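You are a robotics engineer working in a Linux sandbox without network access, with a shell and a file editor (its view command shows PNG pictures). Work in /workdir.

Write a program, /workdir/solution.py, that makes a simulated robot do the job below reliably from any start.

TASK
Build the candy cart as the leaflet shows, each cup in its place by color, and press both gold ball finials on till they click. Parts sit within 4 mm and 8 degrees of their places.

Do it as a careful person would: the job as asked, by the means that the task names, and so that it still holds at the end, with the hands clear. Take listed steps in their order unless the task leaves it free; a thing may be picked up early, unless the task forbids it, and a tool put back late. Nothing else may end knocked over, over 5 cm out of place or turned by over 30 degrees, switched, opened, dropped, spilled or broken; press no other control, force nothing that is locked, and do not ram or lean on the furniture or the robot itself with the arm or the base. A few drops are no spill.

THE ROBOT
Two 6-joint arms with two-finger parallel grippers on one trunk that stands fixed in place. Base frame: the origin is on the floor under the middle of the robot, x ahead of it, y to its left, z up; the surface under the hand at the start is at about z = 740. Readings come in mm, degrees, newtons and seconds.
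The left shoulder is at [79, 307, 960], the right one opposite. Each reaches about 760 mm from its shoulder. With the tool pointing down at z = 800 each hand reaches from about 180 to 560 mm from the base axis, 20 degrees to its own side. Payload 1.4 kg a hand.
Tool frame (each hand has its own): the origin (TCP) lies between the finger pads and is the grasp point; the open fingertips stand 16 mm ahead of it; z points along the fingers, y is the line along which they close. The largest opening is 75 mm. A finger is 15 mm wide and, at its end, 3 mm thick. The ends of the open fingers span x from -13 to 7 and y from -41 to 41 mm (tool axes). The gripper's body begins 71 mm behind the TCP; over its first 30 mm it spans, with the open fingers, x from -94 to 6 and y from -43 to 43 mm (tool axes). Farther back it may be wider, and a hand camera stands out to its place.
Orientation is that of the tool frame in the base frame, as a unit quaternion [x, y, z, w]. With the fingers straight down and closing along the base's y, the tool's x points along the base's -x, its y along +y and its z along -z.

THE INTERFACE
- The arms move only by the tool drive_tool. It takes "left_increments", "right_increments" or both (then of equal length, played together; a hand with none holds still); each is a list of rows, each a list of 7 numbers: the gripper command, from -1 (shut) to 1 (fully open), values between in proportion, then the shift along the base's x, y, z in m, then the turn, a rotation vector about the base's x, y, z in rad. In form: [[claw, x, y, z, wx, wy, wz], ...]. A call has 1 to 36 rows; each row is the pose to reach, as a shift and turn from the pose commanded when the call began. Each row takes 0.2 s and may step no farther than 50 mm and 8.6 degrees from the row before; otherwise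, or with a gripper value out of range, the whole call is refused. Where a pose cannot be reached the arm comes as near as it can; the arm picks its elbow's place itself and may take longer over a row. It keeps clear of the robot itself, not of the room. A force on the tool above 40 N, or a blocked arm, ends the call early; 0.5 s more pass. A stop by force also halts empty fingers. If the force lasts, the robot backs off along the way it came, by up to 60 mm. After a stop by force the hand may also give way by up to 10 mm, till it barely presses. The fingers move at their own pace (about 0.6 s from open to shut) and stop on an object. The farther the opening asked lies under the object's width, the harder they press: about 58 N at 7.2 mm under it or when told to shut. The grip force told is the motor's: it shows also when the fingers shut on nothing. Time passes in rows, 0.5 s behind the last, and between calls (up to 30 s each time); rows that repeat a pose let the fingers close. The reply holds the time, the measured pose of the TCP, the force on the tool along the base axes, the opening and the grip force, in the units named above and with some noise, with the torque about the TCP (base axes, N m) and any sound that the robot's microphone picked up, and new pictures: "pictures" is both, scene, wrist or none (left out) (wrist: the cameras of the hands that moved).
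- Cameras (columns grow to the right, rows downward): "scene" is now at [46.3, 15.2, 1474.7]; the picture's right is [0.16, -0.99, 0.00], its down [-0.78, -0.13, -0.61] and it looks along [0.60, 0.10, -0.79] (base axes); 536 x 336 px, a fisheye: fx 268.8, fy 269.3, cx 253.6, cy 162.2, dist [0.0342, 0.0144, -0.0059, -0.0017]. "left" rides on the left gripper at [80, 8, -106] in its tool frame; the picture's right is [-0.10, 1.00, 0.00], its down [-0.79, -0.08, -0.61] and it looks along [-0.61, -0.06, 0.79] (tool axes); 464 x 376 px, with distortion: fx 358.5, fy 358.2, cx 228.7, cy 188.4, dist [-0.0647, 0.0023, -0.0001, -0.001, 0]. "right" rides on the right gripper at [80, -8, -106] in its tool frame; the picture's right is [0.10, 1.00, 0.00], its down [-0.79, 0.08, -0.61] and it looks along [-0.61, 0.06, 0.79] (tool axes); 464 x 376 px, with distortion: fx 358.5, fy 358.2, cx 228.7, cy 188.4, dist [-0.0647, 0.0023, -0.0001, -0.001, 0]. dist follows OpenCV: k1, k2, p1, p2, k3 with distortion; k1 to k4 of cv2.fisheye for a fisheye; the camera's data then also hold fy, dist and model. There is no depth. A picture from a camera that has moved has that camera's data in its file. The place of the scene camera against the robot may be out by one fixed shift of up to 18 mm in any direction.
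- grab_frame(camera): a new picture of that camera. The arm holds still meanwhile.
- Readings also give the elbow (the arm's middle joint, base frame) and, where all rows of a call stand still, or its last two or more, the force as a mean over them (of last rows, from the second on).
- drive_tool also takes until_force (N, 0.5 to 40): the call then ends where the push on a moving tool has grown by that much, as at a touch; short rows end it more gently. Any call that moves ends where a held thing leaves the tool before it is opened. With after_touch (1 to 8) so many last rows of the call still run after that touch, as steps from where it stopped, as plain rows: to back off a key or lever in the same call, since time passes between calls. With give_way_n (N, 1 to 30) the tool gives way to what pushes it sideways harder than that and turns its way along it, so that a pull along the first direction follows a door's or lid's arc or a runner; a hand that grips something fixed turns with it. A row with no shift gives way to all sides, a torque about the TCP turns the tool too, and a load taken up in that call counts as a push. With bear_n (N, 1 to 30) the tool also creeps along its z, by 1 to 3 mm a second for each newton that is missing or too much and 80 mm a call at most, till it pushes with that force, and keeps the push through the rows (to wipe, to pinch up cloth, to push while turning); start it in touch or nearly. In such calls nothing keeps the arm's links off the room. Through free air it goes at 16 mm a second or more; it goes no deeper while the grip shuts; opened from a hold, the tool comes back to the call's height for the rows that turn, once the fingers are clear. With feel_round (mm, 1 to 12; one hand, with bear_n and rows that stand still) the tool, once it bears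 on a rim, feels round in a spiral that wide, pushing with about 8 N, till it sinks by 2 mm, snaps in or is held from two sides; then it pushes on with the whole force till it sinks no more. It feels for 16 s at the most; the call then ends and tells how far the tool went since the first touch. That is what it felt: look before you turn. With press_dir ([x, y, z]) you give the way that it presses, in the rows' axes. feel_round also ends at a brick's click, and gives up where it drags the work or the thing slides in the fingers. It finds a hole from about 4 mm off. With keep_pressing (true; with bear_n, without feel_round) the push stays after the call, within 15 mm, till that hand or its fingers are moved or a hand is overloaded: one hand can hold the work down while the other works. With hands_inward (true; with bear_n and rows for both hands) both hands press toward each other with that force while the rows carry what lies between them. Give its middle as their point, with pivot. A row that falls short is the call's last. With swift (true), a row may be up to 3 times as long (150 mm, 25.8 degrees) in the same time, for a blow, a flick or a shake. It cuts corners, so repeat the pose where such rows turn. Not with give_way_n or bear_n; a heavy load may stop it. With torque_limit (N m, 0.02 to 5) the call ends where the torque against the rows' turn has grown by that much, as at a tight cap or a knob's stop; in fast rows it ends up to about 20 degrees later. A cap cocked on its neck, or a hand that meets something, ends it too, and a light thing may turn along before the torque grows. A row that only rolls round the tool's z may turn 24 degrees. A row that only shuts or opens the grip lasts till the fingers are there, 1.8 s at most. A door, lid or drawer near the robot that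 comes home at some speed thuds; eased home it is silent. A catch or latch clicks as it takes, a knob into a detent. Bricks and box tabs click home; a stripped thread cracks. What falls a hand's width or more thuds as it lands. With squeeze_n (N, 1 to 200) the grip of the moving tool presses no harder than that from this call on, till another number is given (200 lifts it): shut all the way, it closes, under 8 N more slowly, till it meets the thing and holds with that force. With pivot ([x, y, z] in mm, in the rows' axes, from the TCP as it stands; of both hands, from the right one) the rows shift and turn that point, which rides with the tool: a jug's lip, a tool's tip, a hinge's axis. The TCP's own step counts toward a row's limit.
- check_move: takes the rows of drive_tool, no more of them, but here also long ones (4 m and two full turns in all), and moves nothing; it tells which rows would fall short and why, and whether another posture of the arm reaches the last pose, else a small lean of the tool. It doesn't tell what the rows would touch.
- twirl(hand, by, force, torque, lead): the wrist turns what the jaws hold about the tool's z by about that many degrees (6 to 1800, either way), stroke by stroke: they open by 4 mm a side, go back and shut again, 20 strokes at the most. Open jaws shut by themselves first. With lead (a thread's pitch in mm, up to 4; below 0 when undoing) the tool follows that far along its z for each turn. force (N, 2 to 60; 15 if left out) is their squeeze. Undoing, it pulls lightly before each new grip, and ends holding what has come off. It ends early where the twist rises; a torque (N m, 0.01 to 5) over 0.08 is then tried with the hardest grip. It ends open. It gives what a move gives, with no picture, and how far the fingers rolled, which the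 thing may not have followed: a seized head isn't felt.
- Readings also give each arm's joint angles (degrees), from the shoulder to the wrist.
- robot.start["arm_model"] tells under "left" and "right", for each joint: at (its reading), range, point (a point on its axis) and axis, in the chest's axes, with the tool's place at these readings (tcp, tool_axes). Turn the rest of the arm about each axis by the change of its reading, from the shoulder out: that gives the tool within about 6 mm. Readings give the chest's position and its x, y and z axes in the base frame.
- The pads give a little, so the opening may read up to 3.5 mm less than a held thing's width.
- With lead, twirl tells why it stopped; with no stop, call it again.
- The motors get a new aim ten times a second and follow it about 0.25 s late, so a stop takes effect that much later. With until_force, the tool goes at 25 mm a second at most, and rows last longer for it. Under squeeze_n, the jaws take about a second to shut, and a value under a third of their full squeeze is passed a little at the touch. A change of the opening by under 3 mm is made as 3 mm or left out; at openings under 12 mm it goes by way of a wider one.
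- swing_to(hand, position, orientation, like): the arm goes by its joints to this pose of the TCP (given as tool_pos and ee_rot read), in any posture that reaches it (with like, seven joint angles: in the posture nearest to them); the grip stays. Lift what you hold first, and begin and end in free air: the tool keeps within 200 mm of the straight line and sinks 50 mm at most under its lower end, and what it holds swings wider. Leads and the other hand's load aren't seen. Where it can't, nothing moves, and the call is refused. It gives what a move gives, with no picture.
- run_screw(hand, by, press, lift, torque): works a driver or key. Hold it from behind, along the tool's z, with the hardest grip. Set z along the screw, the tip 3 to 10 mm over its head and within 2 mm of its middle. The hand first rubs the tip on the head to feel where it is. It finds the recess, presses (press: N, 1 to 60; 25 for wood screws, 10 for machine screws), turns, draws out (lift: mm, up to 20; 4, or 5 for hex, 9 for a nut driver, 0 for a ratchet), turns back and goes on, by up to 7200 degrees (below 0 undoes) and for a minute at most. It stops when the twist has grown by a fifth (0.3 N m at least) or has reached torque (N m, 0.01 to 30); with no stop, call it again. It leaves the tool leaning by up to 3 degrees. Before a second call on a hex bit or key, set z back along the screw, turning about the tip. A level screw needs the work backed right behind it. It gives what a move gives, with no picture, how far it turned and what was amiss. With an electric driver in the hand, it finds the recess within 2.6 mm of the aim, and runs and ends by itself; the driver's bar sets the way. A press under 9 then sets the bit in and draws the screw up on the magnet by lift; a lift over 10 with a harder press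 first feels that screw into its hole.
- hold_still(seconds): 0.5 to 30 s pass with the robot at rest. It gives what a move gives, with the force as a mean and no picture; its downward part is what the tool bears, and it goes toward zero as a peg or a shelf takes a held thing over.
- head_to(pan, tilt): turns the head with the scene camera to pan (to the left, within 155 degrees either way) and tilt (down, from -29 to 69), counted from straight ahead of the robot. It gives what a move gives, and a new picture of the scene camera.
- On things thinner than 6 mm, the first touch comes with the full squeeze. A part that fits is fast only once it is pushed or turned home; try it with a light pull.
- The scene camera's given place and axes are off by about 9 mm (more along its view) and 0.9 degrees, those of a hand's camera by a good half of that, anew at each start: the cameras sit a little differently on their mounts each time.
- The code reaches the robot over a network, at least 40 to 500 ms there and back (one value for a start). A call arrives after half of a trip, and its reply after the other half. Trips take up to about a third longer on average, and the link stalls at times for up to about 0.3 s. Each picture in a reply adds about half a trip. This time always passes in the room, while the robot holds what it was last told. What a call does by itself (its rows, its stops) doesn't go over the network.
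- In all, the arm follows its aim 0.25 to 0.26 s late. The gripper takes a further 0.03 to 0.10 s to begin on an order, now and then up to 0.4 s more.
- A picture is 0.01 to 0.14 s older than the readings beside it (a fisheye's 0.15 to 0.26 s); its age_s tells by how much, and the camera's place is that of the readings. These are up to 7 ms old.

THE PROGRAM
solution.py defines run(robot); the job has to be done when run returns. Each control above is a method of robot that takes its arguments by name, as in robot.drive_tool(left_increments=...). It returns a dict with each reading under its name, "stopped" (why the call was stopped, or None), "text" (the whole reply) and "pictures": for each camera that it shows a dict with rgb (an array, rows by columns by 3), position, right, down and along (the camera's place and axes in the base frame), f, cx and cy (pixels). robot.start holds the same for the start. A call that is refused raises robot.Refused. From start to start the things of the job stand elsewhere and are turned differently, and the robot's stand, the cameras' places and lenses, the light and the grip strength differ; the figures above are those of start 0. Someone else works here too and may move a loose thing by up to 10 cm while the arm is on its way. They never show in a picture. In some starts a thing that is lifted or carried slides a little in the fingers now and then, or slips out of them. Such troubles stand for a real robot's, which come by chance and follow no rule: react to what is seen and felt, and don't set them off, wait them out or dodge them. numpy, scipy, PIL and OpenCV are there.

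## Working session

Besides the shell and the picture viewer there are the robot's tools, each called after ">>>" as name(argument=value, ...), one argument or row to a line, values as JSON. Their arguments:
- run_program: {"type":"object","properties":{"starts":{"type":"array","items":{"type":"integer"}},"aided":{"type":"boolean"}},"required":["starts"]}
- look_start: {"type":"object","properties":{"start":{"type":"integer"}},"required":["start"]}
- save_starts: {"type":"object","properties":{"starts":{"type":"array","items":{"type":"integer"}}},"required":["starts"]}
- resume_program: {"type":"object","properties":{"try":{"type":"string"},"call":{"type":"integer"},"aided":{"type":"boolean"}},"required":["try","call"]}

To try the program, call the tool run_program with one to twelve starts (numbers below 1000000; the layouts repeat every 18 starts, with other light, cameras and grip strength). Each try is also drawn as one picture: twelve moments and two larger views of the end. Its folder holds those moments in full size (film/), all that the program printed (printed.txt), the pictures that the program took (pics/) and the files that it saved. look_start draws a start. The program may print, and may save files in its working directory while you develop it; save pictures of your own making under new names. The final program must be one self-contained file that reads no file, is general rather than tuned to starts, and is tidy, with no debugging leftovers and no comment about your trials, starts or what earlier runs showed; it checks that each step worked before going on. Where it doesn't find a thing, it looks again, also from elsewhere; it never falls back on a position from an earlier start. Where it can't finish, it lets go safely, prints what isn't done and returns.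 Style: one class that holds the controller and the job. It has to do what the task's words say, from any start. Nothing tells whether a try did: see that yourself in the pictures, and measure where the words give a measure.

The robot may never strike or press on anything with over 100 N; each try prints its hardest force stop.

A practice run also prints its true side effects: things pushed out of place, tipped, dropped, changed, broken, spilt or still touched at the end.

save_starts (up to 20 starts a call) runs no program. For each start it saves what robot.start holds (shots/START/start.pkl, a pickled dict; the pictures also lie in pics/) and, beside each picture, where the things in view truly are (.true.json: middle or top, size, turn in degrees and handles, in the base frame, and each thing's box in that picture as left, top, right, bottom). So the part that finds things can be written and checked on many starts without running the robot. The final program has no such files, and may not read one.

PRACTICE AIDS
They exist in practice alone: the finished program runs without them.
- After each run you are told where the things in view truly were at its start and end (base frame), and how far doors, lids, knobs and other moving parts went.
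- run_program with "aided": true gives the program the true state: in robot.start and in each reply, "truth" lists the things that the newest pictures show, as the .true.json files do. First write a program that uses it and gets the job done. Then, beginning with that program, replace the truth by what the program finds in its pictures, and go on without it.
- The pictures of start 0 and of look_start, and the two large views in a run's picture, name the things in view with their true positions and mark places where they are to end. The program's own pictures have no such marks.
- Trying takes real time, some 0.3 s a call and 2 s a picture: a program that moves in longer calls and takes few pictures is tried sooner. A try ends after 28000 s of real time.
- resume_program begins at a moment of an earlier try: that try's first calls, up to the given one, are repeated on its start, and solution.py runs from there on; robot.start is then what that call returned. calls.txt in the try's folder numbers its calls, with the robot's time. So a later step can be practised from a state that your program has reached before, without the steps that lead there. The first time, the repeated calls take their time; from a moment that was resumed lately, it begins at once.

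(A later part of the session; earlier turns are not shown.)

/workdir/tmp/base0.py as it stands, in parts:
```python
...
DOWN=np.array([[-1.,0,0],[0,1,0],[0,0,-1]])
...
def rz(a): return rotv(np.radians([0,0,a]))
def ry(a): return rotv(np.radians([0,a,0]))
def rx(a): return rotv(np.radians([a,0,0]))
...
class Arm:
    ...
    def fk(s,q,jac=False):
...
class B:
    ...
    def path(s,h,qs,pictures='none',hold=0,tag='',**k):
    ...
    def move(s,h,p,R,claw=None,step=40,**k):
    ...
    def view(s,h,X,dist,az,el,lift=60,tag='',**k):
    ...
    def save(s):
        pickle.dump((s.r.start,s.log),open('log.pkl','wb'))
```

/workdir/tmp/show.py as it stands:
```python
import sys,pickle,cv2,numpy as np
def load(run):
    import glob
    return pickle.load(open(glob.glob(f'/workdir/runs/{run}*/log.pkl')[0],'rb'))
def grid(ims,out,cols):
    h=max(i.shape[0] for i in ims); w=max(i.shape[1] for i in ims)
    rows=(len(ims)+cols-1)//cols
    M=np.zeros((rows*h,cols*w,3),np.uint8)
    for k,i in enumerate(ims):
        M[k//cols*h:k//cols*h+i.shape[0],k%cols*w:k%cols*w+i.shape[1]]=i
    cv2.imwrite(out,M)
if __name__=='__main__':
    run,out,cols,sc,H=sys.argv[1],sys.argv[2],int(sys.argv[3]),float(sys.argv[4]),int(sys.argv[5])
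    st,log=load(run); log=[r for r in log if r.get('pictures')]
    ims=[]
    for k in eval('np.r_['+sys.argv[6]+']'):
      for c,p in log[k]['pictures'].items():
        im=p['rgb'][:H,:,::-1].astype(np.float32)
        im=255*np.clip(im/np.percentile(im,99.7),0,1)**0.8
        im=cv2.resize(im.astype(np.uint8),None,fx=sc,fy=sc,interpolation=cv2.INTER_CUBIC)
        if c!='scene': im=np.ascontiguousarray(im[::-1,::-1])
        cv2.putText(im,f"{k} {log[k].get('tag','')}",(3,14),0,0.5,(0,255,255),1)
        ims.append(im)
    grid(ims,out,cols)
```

View /workdir/tmp/a.png

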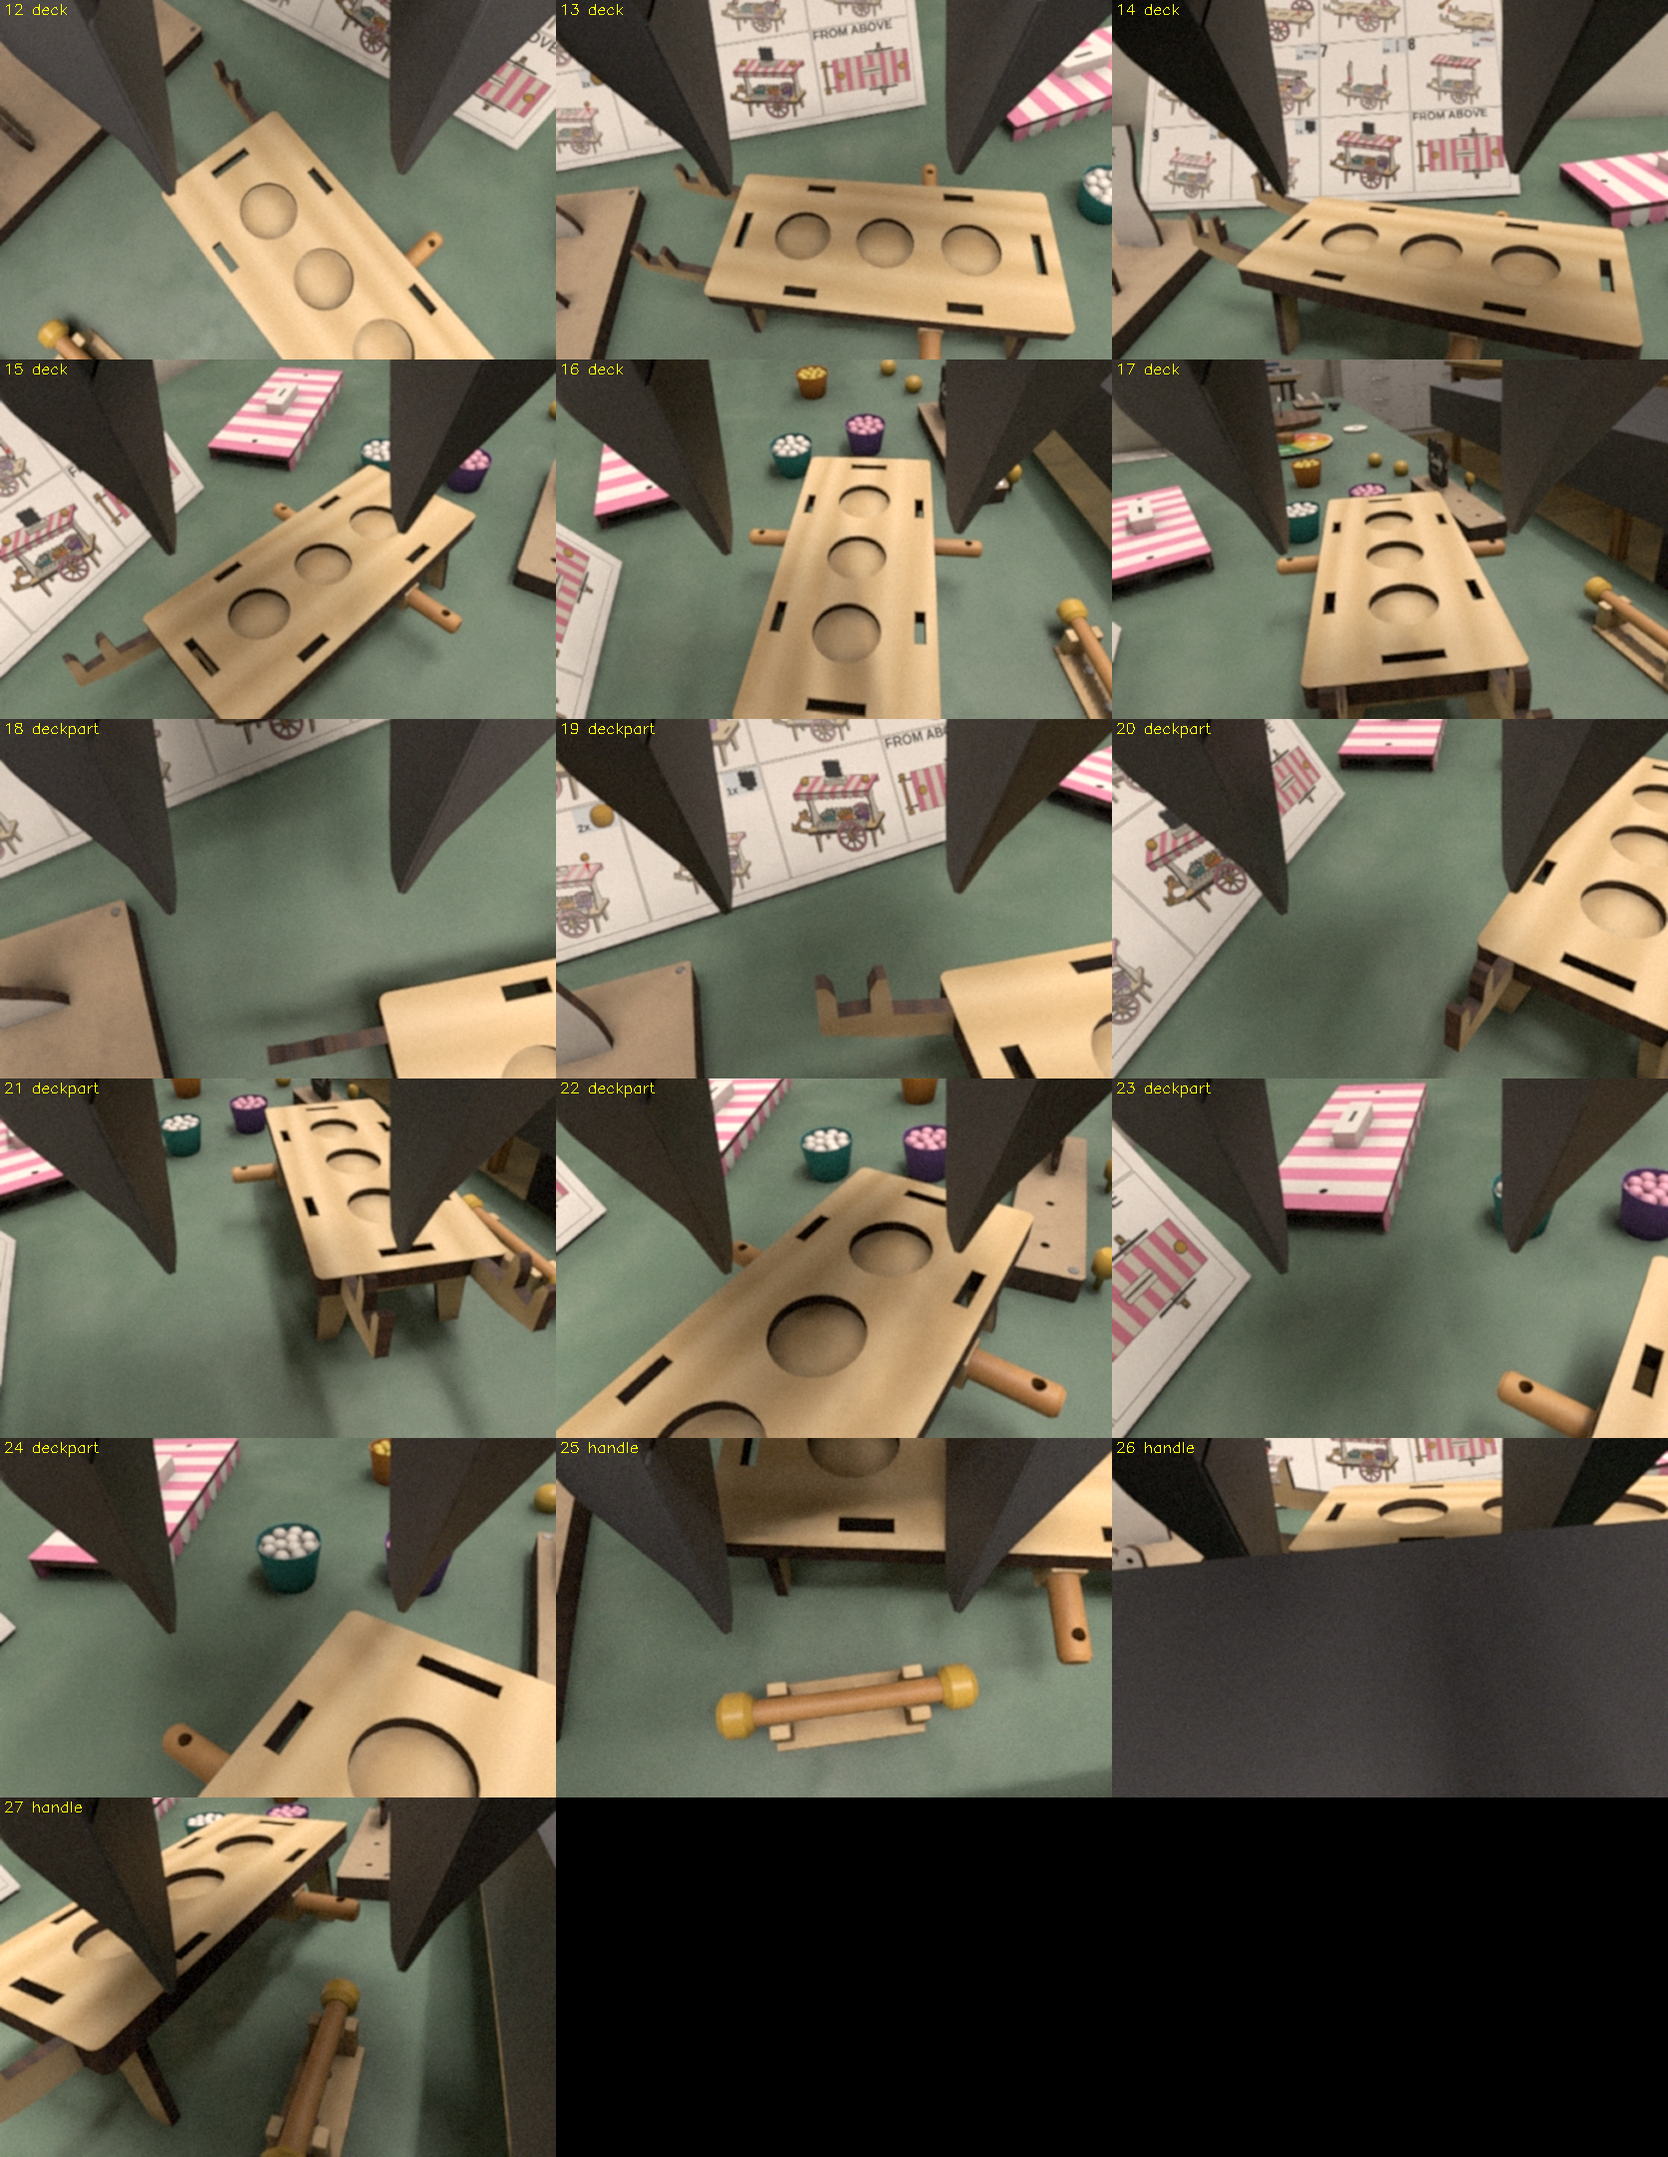

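```bash
cd /workdir; cat tmp/base0.py > solution.py; cat >> solution.py <<'E'
def run(robot):
    b=B(robot)
    T={}
    for t in robot.start['truth']: T.setdefault(t['name'],[]).append(np.array(t['centre']))
    print(T)
    b.view('left',[440,405,760],380,0,75,tag='tray',zmin=930)
    b.view('left',[345,405,790],260,0,50,tag='wheels',zmin=880)
    for az,el in ((0,35),(-50,40),(-90,45),(-130,45),(50,40),(0,85)):
        b.view('left',[345,353,800],190,az,el,tag='wheel',zmin=865)
    for az,el in ((0,50),(-50,45),(-90,60)):
        b.view('left',[465,405,770],210,az,el,tag='rail',zmin=865,lift=90)
    for az,el,d in ((0,25,240),(-40,35,220),(0,60,200)):
        b.view('left',[530,360,830],d,az,el,tag='upright',zmin=865,lift=90)
    b.move('left',[300,450,1000],ry(-10)@DOWN)
    for az,el in ((0,35),(50,40),(0,80)):
        b.view('right',[335,-137,785],170,az,el,tag='board',zmin=800)
    for az,el in ((20,30),(0,70)):
        b.view('right',[292,-238,751],165,az,el,tag='finial',zmin=775)
    for az,el in ((0,30),(0,75)):
        b.view('right',[394,-353,757],170,az,el,tag='cup',zmin=790)
    for az,el,d in ((0,35,260),(0,75,280),(60,35,240),(0,50,170)):
        b.view('right',[525,-199,765],d,az,el,tag='canopy',zmin=810)
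    for az,el in ((30,25),(30,50)):
        b.view('right',[598,-44,755],165,az,el,tag='pin',zmin=785,lift=100)
    b.save()
E
```

```text
(no output)
```

>>> run_program(
  starts=[4],
  aided=true,
)

```text
start 4: the program ran to its end; ended at 62 s after 19 calls; force stops 0; side effects: none; picture: runs/005_start4/film.png
truly, at the start (base frame, mm): plywood cart deck middle [500.0, 157.0, 784.0], turned -90.0 degrees; pink cart wheel middle [345.0, 457.0, 791.0], turned -90.0 degrees; gold axle pin middle [598.0, -44.0, 754.0], turned 90.0 degrees; white scalloped rail middle [405.0, 405.0, 765.0], turned -90.0 degrees; white cart upright middle [530.0, 450.0, 817.0], turned -90.0 degrees; pink cart wheel middle [345.0, 353.0, 791.0], turned -90.0 degrees; gold axle pin middle [366.0, 125.0, 754.0], turned -94.0 degrees; white scalloped rail middle [465.0, 405.0, 765.0], turned -90.0 degrees; white cart upright middle [530.0, 360.0, 817.0], turned -90.0 degrees; teal candy cup middle [381.0, -216.0, 757.0], turned 129.0 degrees; orange candy cup middle [394.0, -353.0, 757.0], turned -144.0 degrees; purple candy cup middle [473.0, -27.0, 757.0], turned 33.0 degrees; striped canopy middle [525.0, -199.0, 759.0], turned -92.0 degrees; candy chalkboard middle [335.0, -137.0, 784.0], turned -90.0 degrees; cart handle middle [325.0, 170.0, 761.0], turned 0.0 degrees; gold ball finial middle [292.0, -238.0, 751.0], turned -135.0 degrees
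truly, at the end (base frame, mm): plywood cart deck middle [500.0, 157.0, 784.0], turned -90.0 degrees; pink cart wheel middle [345.0, 457.0, 791.0], turned -90.0 degrees; gold axle pin middle [598.0, -44.0, 754.0], turned 90.0 degrees; white scalloped rail middle [405.0, 405.0, 765.0], turned -90.0 degrees; white cart upright middle [530.0, 450.0, 817.0], turned -90.0 degrees; pink cart wheel middle [345.0, 353.0, 791.0], turned -90.0 degrees; white scalloped rail middle [465.0, 405.0, 765.0], turned -90.0 degrees; white cart upright middle [530.0, 360.0, 817.0], turned -90.0 degrees; teal candy cup middle [381.0, -216.0, 757.0], turned 129.0 degrees; purple candy cup middle [473.0, -27.0, 757.0], turned 33.0 degrees; striped canopy middle [525.0, -199.0, 759.0], turned -92.0 degrees; candy chalkboard middle [335.0, -137.0, 784.0], turned -90.0 degrees; cart handle middle [325.0, 170.0, 761.0], turned 0.0 degrees; gold ball finial middle [292.0, -238.0, 751.0], turned -135.0 degrees; leaflet middle [732.0, 133.0, 873.0], turned -89.0 degrees; white balloon collar middle [380.0, 795.0, 749.0], turned -90.0 degrees
{'plywood cart deck': [array([500., 157., 784.])], 'pink cart wheel': [array([345., 457., 791.]), array([345., 353., 791.])], 'gold axle pin': [array([598., -44., 754.]), array([366., 125., 754.])], 'white scalloped rail': [array([405., 405., 765.]), array([465., 405., 765.])], 'white cart upright': [array([530., 450., 817.]), array([530., 360., 817.])], 'teal candy cup': [array([ 381., -216.,  757.])], 'orange candy cup': [array([ 394., -353.,  757.])], 'purple candy cup': [array([473., -27., 757.])], 'striped canopy': [array([ 525., -199.,  759.])], 'candy chalkboard': [array([ 335., -137.,  784.])], 'cart handle': [array([325., 170., 761.])], 'gold ball finial':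 [array([ 292., -238.,  751.])]}
no view left [345, 353, 800] 190 0 35
no view left [345, 353, 800] 190 -50 40
no view left [345, 353, 800] 190 -90 45
no view left [345, 353, 800] 190 -130 45
no view left [345, 353, 800] 190 50 40
no view left [345, 353, 800] 190 0 85
no view left [465, 405, 770] 210 0 50
no view left [465, 405, 770] 210 -50 45
no view left [465, 405, 770] 210 -90 60
```

```bash
cd /workdir; python3 tmp/show.py 005 tmp/a.png 3 1.2 260 0:14; python3 - <<'E'
import sys; sys.path.insert(0,'tmp')
from show import *
st,log=load('005'); print(len([r for r in log if r.get('pictures')]))
E
```

```text
18
```

View /workdir/tmp/a.png

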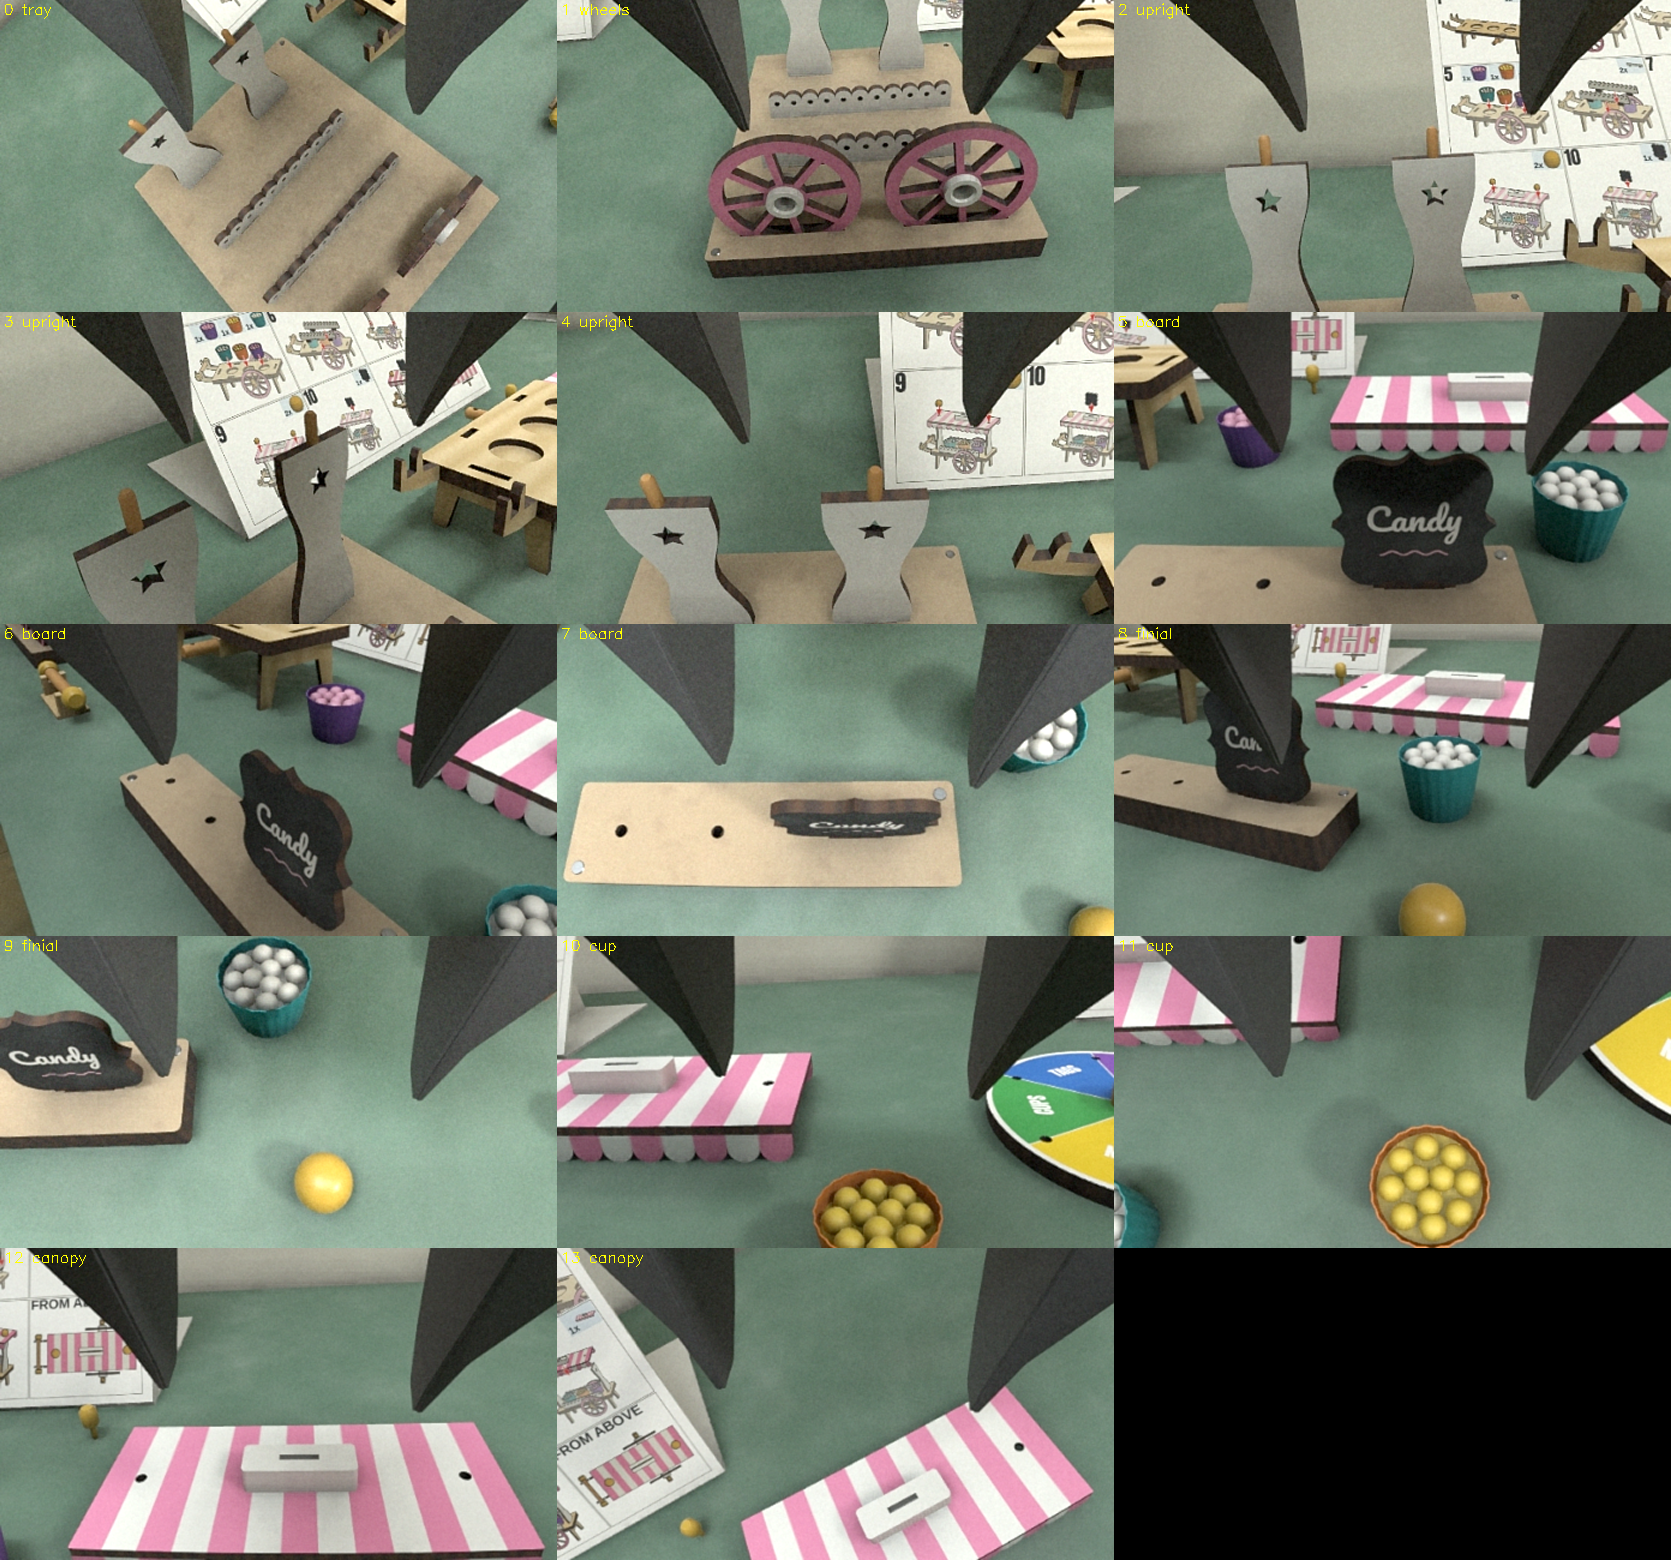

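```bash
cd /workdir; mkdir -p src; cat > src/p1_math.py <<'E'
import itertools
from types import SimpleNamespace

import cv2
import numpy as np
from scipy.sparse import coo_matrix
from scipy.sparse.csgraph import connected_components
from scipy.spatial.transform import Rotation

# ---------------------------------------------------------------- rigid motions (mm, degrees)

X, Y, Z = np.eye(3)
norm, inv = np.linalg.norm, np.linalg.inv


def unit(v):
    v = np.asarray(v, float)
    return v / np.maximum(norm(v, axis=-1, keepdims=True), 1e-12)


def skew(v):
    return np.array([[0, -v[2], v[1]], [v[2], 0, -v[0]], [-v[1], v[0], 0.0]])


def pose(position=(0, 0, 0), rotation=None):
    frame = np.eye(4)
    frame[:3, 3] = position
    if rotation is not None:
        frame[:3, :3] = rotation
    return frame


def shift(x=0.0, y=0.0, z=0.0):
    return pose((x, y, z))


def turn(axis, degrees=None):
    """A turn about an axis; without degrees, the axis is a rotation vector in radians."""
    size = np.sqrt(np.dot(axis, axis))
    angle = size if degrees is None else np.radians(degrees)
    k = skew(np.divide(axis, max(size, 1e-12)))
    return pose(rotation=np.eye(3) + np.sin(angle) * k + (1 - np.cos(angle)) * k @ k)


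def turn_vector(frame):
    r = frame[:3, :3]
    v = np.array([r[2, 1] - r[1, 2], r[0, 2] - r[2, 0], r[1, 0] - r[0, 1]]) / 2
    sine, cosine = np.sqrt(v @ v), (np.trace(r) - 1) / 2
    if cosine < -0.99:
        return Rotation.from_matrix(r).as_rotvec()
    return v * (np.arctan2(sine, cosine) / sine if sine > 1e-9 else 1.0)


def moved(frame, step):
    """The frame after a step (shift, rotation vector) given in its own axes."""
    return frame @ pose(step[:3]) @ turn(step[3:])


def step_between(a, b):
    relative = inv(a) @ b
    return np.r_[relative[:3, 3], turn_vector(relative)]


def gap(a, b):
    """Distance and angle between two frames."""
    step = step_between(a, b)
    return norm(step[:3]), np.degrees(norm(step[3:]))


def carry(frame, points):
    return np.asarray(points, float) @ frame[:3, :3].T + frame[:3, 3]


def heading(frame):
    return np.degrees(np.arctan2(frame[1, 0], frame[0, 0]))


def wrap(degrees, period=360):
    return (degrees + period / 2) % period - period / 2


def aligning(a, b):
    """The smallest turn that takes direction a to direction b."""
    axis = np.cross(unit(a), unit(b))
    if norm(axis) < 1e-9:
        axis = np.cross(a, [0.3, 0.5, 0.8])
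    return turn(axis, np.degrees(np.arccos(np.clip(unit(a) @ unit(b), -1, 1))))


def spread(mm, degrees):
    """The covariance of a step with these standard deviations."""
    return np.diag(np.r_[np.broadcast_to(mm, 3), np.radians(np.broadcast_to(degrees, 3))] ** 2)


def adjoint(frame):
    """Takes a step in the axes of `frame` to the same motion in the axes of its parent."""
    r = frame[:3, :3]
    return np.block([[r, skew(frame[:3, 3]) @ r], [np.zeros((3, 3)), r]])


E
cat > src/p2_mesh.py <<'E'
# ---------------------------------------------------------------- building shapes
# A face is (outlines, colour): the first outline runs anticlockwise, the others are holes.

def ring(radius, x=0.0, y=0.0, count=24, start=0, end=None):
    angles = np.radians(np.arange(count) * 360 / count if end is None else np.linspace(start, end, count))
    return np.c_[x + radius * np.cos(angles), y + radius * np.sin(angles)]


def oblong(length, width, x=0.0, y=0.0, corner=0.0):
    signs = ((1, 1), (-1, 1), (-1, -1), (1, -1))
    return np.vstack([ring(corner, x + a * (length / 2 - corner), y + b * (width / 2 - corner),
                           5 if corner else 1, 90 * k, 90 * k + 90) for k, (a, b) in enumerate(signs)])


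def mirrored(half):
    """A whole outline from its right half, which runs upward."""
    half = np.array(half, float)
    return np.vstack([half, (half[half[:, 0] > 0] * [-1, 1])[::-1]])


def at_height(outline, z):
    return np.c_[outline, np.full(len(outline), z)]


def prism(outline, low, high, colour, rim=None, holes=()):
    outlines = [np.array(outline, float)] + [np.array(hole, float)[::-1] for hole in holes]
    faces = [([at_height(o, high) for o in outlines], colour),
             ([at_height(o[::-1], low) for o in outlines], colour)]
    for o in outlines:
        for a, b in zip(o, np.roll(o, -1, axis=0)):
            faces.append(([np.array([[*a, low], [*b, low], [*b, high], [*a, high]])], rim or colour))
    return faces


def lathe(profile, colour, count=24):
    """A turned body from (radius, height) points, which run upward on its outside."""
    faces = []
    for (r0, z0), (r1, z1) in zip(profile, profile[1:]):
        a, b = at_height(ring(r0, count=count), z0), at_height(ring(r1, count=count), z1)
        if z0 == z1:
            outlines = [a, b[::-1]] if r0 > r1 else [b[::-1], a]
            faces.append((outlines[:2 if min(r0, r1) else 1], colour))
        else:
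            faces += [([np.array([a[k - 1], a[k], b[k], b[k - 1]])], colour) for k in range(count)]
    return faces


def placed(frame, faces):
    return [([carry(frame, o) for o in outlines], colour) for outlines, colour in faces]


def solid(faces):
    """Joins faces into a mesh that knows its edges and its smooth patches."""
    index, points, loops, normals, owners = {}, [], [], [], {}
    for number, (outlines, _) in enumerate(faces):
        loops.append([])
        for outline in outlines:
            loop = [index.setdefault(tuple(key), len(index)) for key in np.round(outline * 100).astype(int)]
            for k, point in zip(loop, outline):
                if k == len(points):
                    points.append(point)
            loops[-1].append(np.array(loop))
            for a, b in zip(loop, loop[1:] + loop[:1]):
                if a != b:
                    owners.setdefault((min(a, b), max(a, b)), []).append(number)
        normals.append(np.cross(outlines[0], np.roll(outlines[0], -1, axis=0)).sum(0))
    points, normals = np.array(points), unit(normals)
    colours = np.array([colour for _, colour in faces], float)
    ends = np.array(list(owners))
    sides = np.array([(o[0], o[-1]) for o in owners.values()])
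    one, two = sides.T
    smooth = ((normals[one] * normals[two]).sum(1) > 0.82) & (colours[one] == colours[two]).all(1) & (one != two)
    links = coo_matrix((np.ones(smooth.sum()), (one[smooth], two[smooth])), (len(faces),) * 2)
    return SimpleNamespace(points=points, loops=loops, normals=normals, colours=colours, ends=ends, sides=sides,
                           anchors=points[[face[0][0] for face in loops]], smooth=smooth,
                           patches=connected_components(links, directed=False)[1],
                           middle=(points.min(0) + points.max(0)) / 2)


E
cat tmp/base0.py > solution.py; cat >> solution.py <<'E'
def servo(b,h,p,R,n=3,**k):
    p=np.array(p,float); c=p.copy()
    b.move(h,c,R,hold=1,**k)
    for i in range(n):
        e=p-np.array(b.last[h+'_tool_pos'])
        if np.linalg.norm(e)<1: break
        c=c+0.8*e; b.move(h,c,R,hold=1)
def both(b,tag):
    r=b.r.drive_tool(left_increments=[[b.claw['left'],0,0,0,0,0,0]]*2,right_increments=[[b.claw['right'],0,0,0,0,0,0]]*2,pictures='wrist')
    r['tag']=tag; r['qcmd']={k:v.copy() for k,v in b.q.items()}; b.log.append(r); b.last=r
def run(robot):
    b=B(robot)
    S=np.array([400,20,960.])
    b.move('right',[300,-300,1000],ry(-15)@DOWN)
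    def show(tag,c,dist,yaws=(0,)):
        for i,yaw in enumerate(yaws):
            b.move('left',S,rz(yaw)@DOWN0,hold=1)
            if i==0: b.view('right',S+[0,0,c],dist,90,20,lift=0,tag=tag,zmin=860)
            both(b,tag)
    DOWN0=rx(-20)@DOWN
    DOWN0=DOWN
    S[:]=[330,90,930]
    b.claw['left']=1
    show('gripper',30,300,(-45,0,-90,-135))
    b.claw['left']=-1
    show('gripper',30,300,(-90,-45))
    for name,P,c,d in (('wheel',[345,353,826],-35,215),('rail',[405,405,778],-5,240),('upright',[530,360,850],-35,240)):
        P=np.array(P,float); R=rz(-90)@DOWN
        if name=='upright': R=ry(0)@R
        b.move('left',P*[1,1,0]+[0,0,910],R,claw=-0.1)
        servo(b,'left',P+[0,0,40],R)
        b.move('left',b.arm['left'].fk(b.q['left'])[0],R,pictures='wrist',tag=name)
        servo(b,'left',P,R,step=10)
        c0=b.arm['left'].fk(b.q['left'])[0]
        b.move('left',c0,R,pictures='wrist',tag=name)
        b.move('left',c0,R,claw=-1,hold=3,pictures='wrist',tag=name)
        print(name,b.last['left_width'],b.last['left_tool_pos'])
        b.move('left',c0+[0,0,30],R,step=10)
        b.move('left',c0*[1,1,0]+[0,0,905],R,pictures='wrist',tag=name)
        b.move('left',[330,300,940],R)
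        show(name,c,d,(-45,-10,0))
        b.move('left',[330,300,940],R)
        b.move('left',[300,560,900],R)
        b.move('left',[300,560,830],R)
        b.move('left',[300,560,830],R,claw=0,hold=4)
        b.move('left',[300,560,930],R)
    b.save()
E
```

```text
(no output)
```

>>> run_program(
  starts=[4],
)

```text
start 4: the program ran to its end; ended at 125 s after 89 calls; force stops 0; side effects: cart post on the floor; picture: runs/006_start4/film.png
truly, at the start (base frame, mm): plywood cart deck middle [500.0, 157.0, 784.0], turned -90.0 degrees; pink cart wheel middle [345.0, 457.0, 791.0], turned -90.0 degrees; gold axle pin middle [598.0, -44.0, 754.0], turned 90.0 degrees; white scalloped rail middle [405.0, 405.0, 765.0], turned -90.0 degrees; white cart upright middle [530.0, 450.0, 817.0], turned -90.0 degrees; pink cart wheel middle [345.0, 353.0, 791.0], turned -90.0 degrees; gold axle pin middle [366.0, 125.0, 754.0], turned -94.0 degrees; white scalloped rail middle [465.0, 405.0, 765.0], turned -90.0 degrees; white cart upright middle [530.0, 360.0, 817.0], turned -90.0 degrees; teal candy cup middle [381.0, -216.0, 757.0], turned 129.0 degrees; orange candy cup middle [394.0, -353.0, 757.0], turned -144.0 degrees; purple candy cup middle [473.0, -27.0, 757.0], turned 33.0 degrees; striped canopy middle [525.0, -199.0, 759.0], turned -92.0 degrees; candy chalkboard middle [335.0, -137.0, 784.0], turned -90.0 degrees; cart handle middle [325.0, 170.0, 761.0], turned 0.0 degrees; gold ball finial middle [292.0, -238.0, 751.0], turned -135.0 degrees
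truly, at the end (base frame, mm): plywood cart deck middle [500.0, 157.0, 784.0], turned -90.0 degrees; pink cart wheel middle [345.0, 457.0, 791.0], turned -90.0 degrees; white scalloped rail middle [305.0, 651.0, 752.0], turned -81.0 degrees; white cart upright middle [530.0, 450.0, 817.0], turned -90.0 degrees; pink cart wheel middle [327.0, 656.0, 749.0], turned 9.0 degrees; gold axle pin middle [366.0, 125.0, 754.0], turned -94.0 degrees; white scalloped rail middle [465.0, 405.0, 765.0], turned -90.0 degrees; white cart upright middle [198.0, 559.0, 531.0], turned 73.0 degrees; teal candy cup middle [381.0, -216.0, 757.0], turned 129.0 degrees; orange candy cup middle [394.0, -353.0, 757.0], turned -144.0 degrees; purple candy cup middle [473.0, -27.0, 757.0], turned 33.0 degrees; striped canopy middle [525.0, -199.0, 759.0], turned -92.0 degrees; candy chalkboard middle [335.0, -137.0, 784.0], turned -90.0 degrees; cart handle middle [325.0, 170.0, 761.0], turned 0.0 degrees; gold ball finial middle [292.0, -238.0, 751.0], turned -135.0 degrees; gold ball finial middle [308.0, -360.0, 751.0], turned -91.0 degrees
wheel 5.6 [338.6, 353.4, 825.4]
IK err 5.9699378459722965 [300. 560. 900.]
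IK err 29.022422002136867 [300. 560. 900.]
IK err 49.24033725863354 [300. 560. 900.]
IK err 24.62016862931674 [300. 560. 830.]
IK err 49.240337258633595 [300. 560. 830.]
IK err 24.620168629316776 [300. 560. 830.]
IK err 49.240337258633524 [300. 560. 830.]
IK err 16.413445752877912 [300. 560. 930.]
IK err 32.82689150575579 [300. 560. 930.]
IK err 49.2403372586336 [300. 560. 930.]
rail 5.0 [402.0, 405.5, 778.8]
IK err 5.969937845972334 [300. 560. 900.]
IK err 29.02242200213692 [300. 560. 900.]
IK err 49.24033725863356 [300. 560. 900.]
IK err 24.620168629316808 [300. 560. 830.]
IK err 49.240337258633495 [300. 560. 830.]
IK err 24.620168629316815 [300. 560. 830.]
IK err 49.24033725863346 [300. 560. 830.]
IK err 16.41344575287779 [300. 560. 930.]
IK err 32.8268915057557 [300. 560. 930.]
IK err 49.24033725863356 [300. 560. 930.]
upright 5.3 [523.7, 360.1, 849.3]
IK err 5.969937845972123 [300. 560. 900.]
IK err 29.022422002136867 [300. 560. 900.]
IK err 49.24033725863356 [300. 560. 900.]
IK err 24.620168629316744 [300. 560. 830.]
IK err 49.2403372586336 [300. 560. 830.]
IK err 24.620168629316666 [300. 560. 830.]
IK err 49.24033725863347 [300. 560. 830.]
IK err 16.413445752877777 [300. 560. 930.]
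IK err 32.82689150575571 [300. 560. 930.]
IK err 49.240337258633495 [300. 560. 930.]
```

```bash
cd /workdir; python3 tmp/show.py 006 tmp/a.png 4 0.9 376 1:9; python3 - <<'E'
import sys; sys.path.insert(0,'tmp')
from show import *
st,log=load('006'); print([(k,r['tag'],list(r['pictures'])) for k,r in enumerate([r for r in log if r.get('pictures')])])
E
```

```text
[(0, 'gripper', ['right']), (1, 'gripper', ['right', 'left']), (2, 'gripper', ['right', 'left']), (3, 'gripper', ['right', 'left']), (4, 'gripper', ['right', 'left']), (5, 'gripper', ['right']), (6, 'gripper', ['right', 'left']), (7, 'gripper', ['right', 'left']), (8, 'wheel', ['left']), (9, 'wheel', ['left']), (10, 'wheel', ['left']), (11, 'wheel', ['left']), (12, 'wheel', ['right']), (13, 'wheel', ['right', 'left']), (14, 'wheel', ['right', 'left']), (15, 'wheel', ['right', 'left']), (16, 'rail', ['left']), (17, 'rail', ['left']), (18, 'rail', ['left']), (19, 'rail', ['left']), (20, 'rail', ['right']), (21, 'rail', ['right', 'left']), (22, 'rail', ['right', 'left']), (23, 'rail', ['right', 'left']), (24, 'upright', ['left']), (25, 'upright', ['left']), (26, 'upright', ['left']), (27, 'upright', ['left']), (28, 'upright', ['right']), (29, 'upright', ['right', 'left']), (30, 'upright', ['right', 'left']), (31, 'upright', ['right', 'left'])]
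```

View /workdir/tmp/a.png

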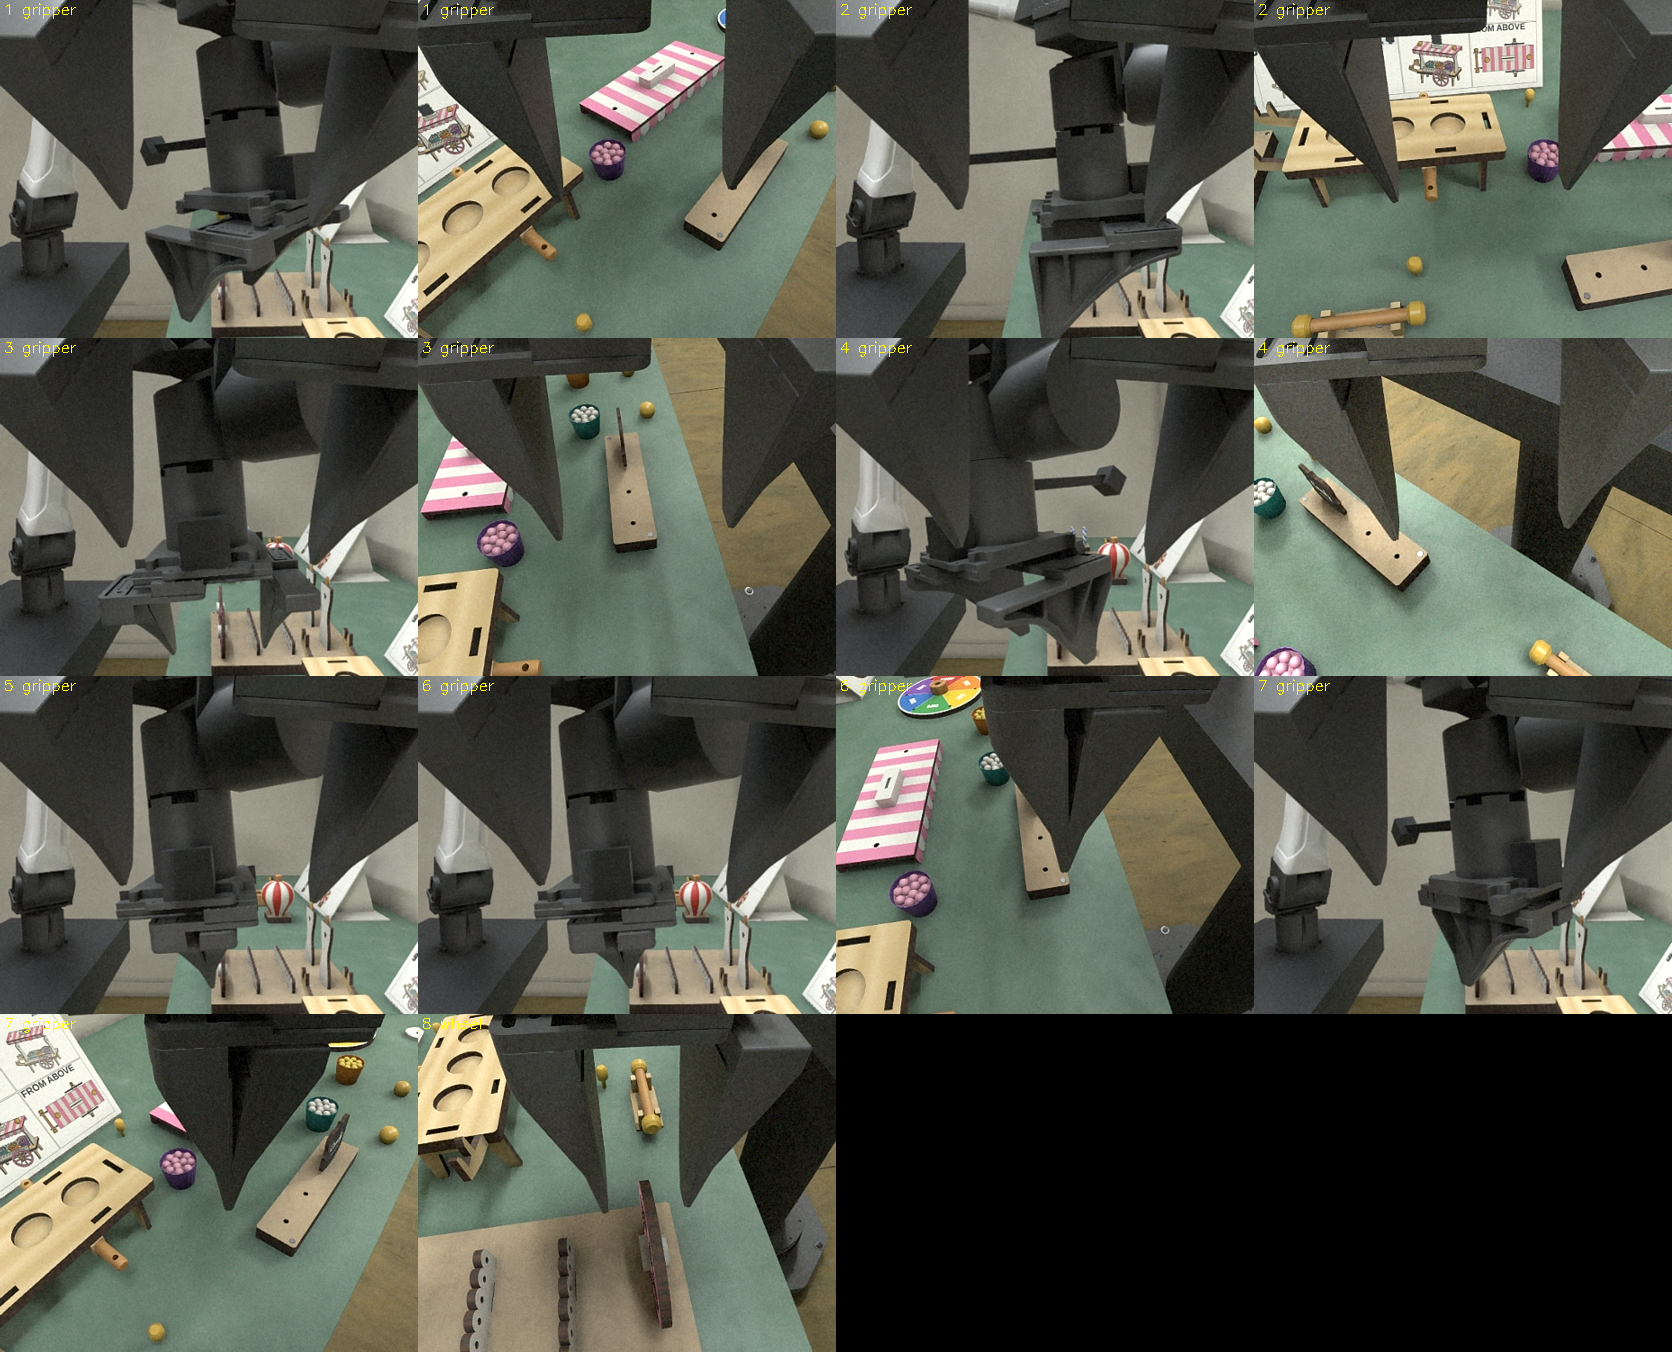

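```bash
cd /workdir; python3 tmp/show.py 006 tmp/a.png 4 0.9 280 10,11,14,15,18,19,22,23,26,27,30,31
```

```text
(no output)
```

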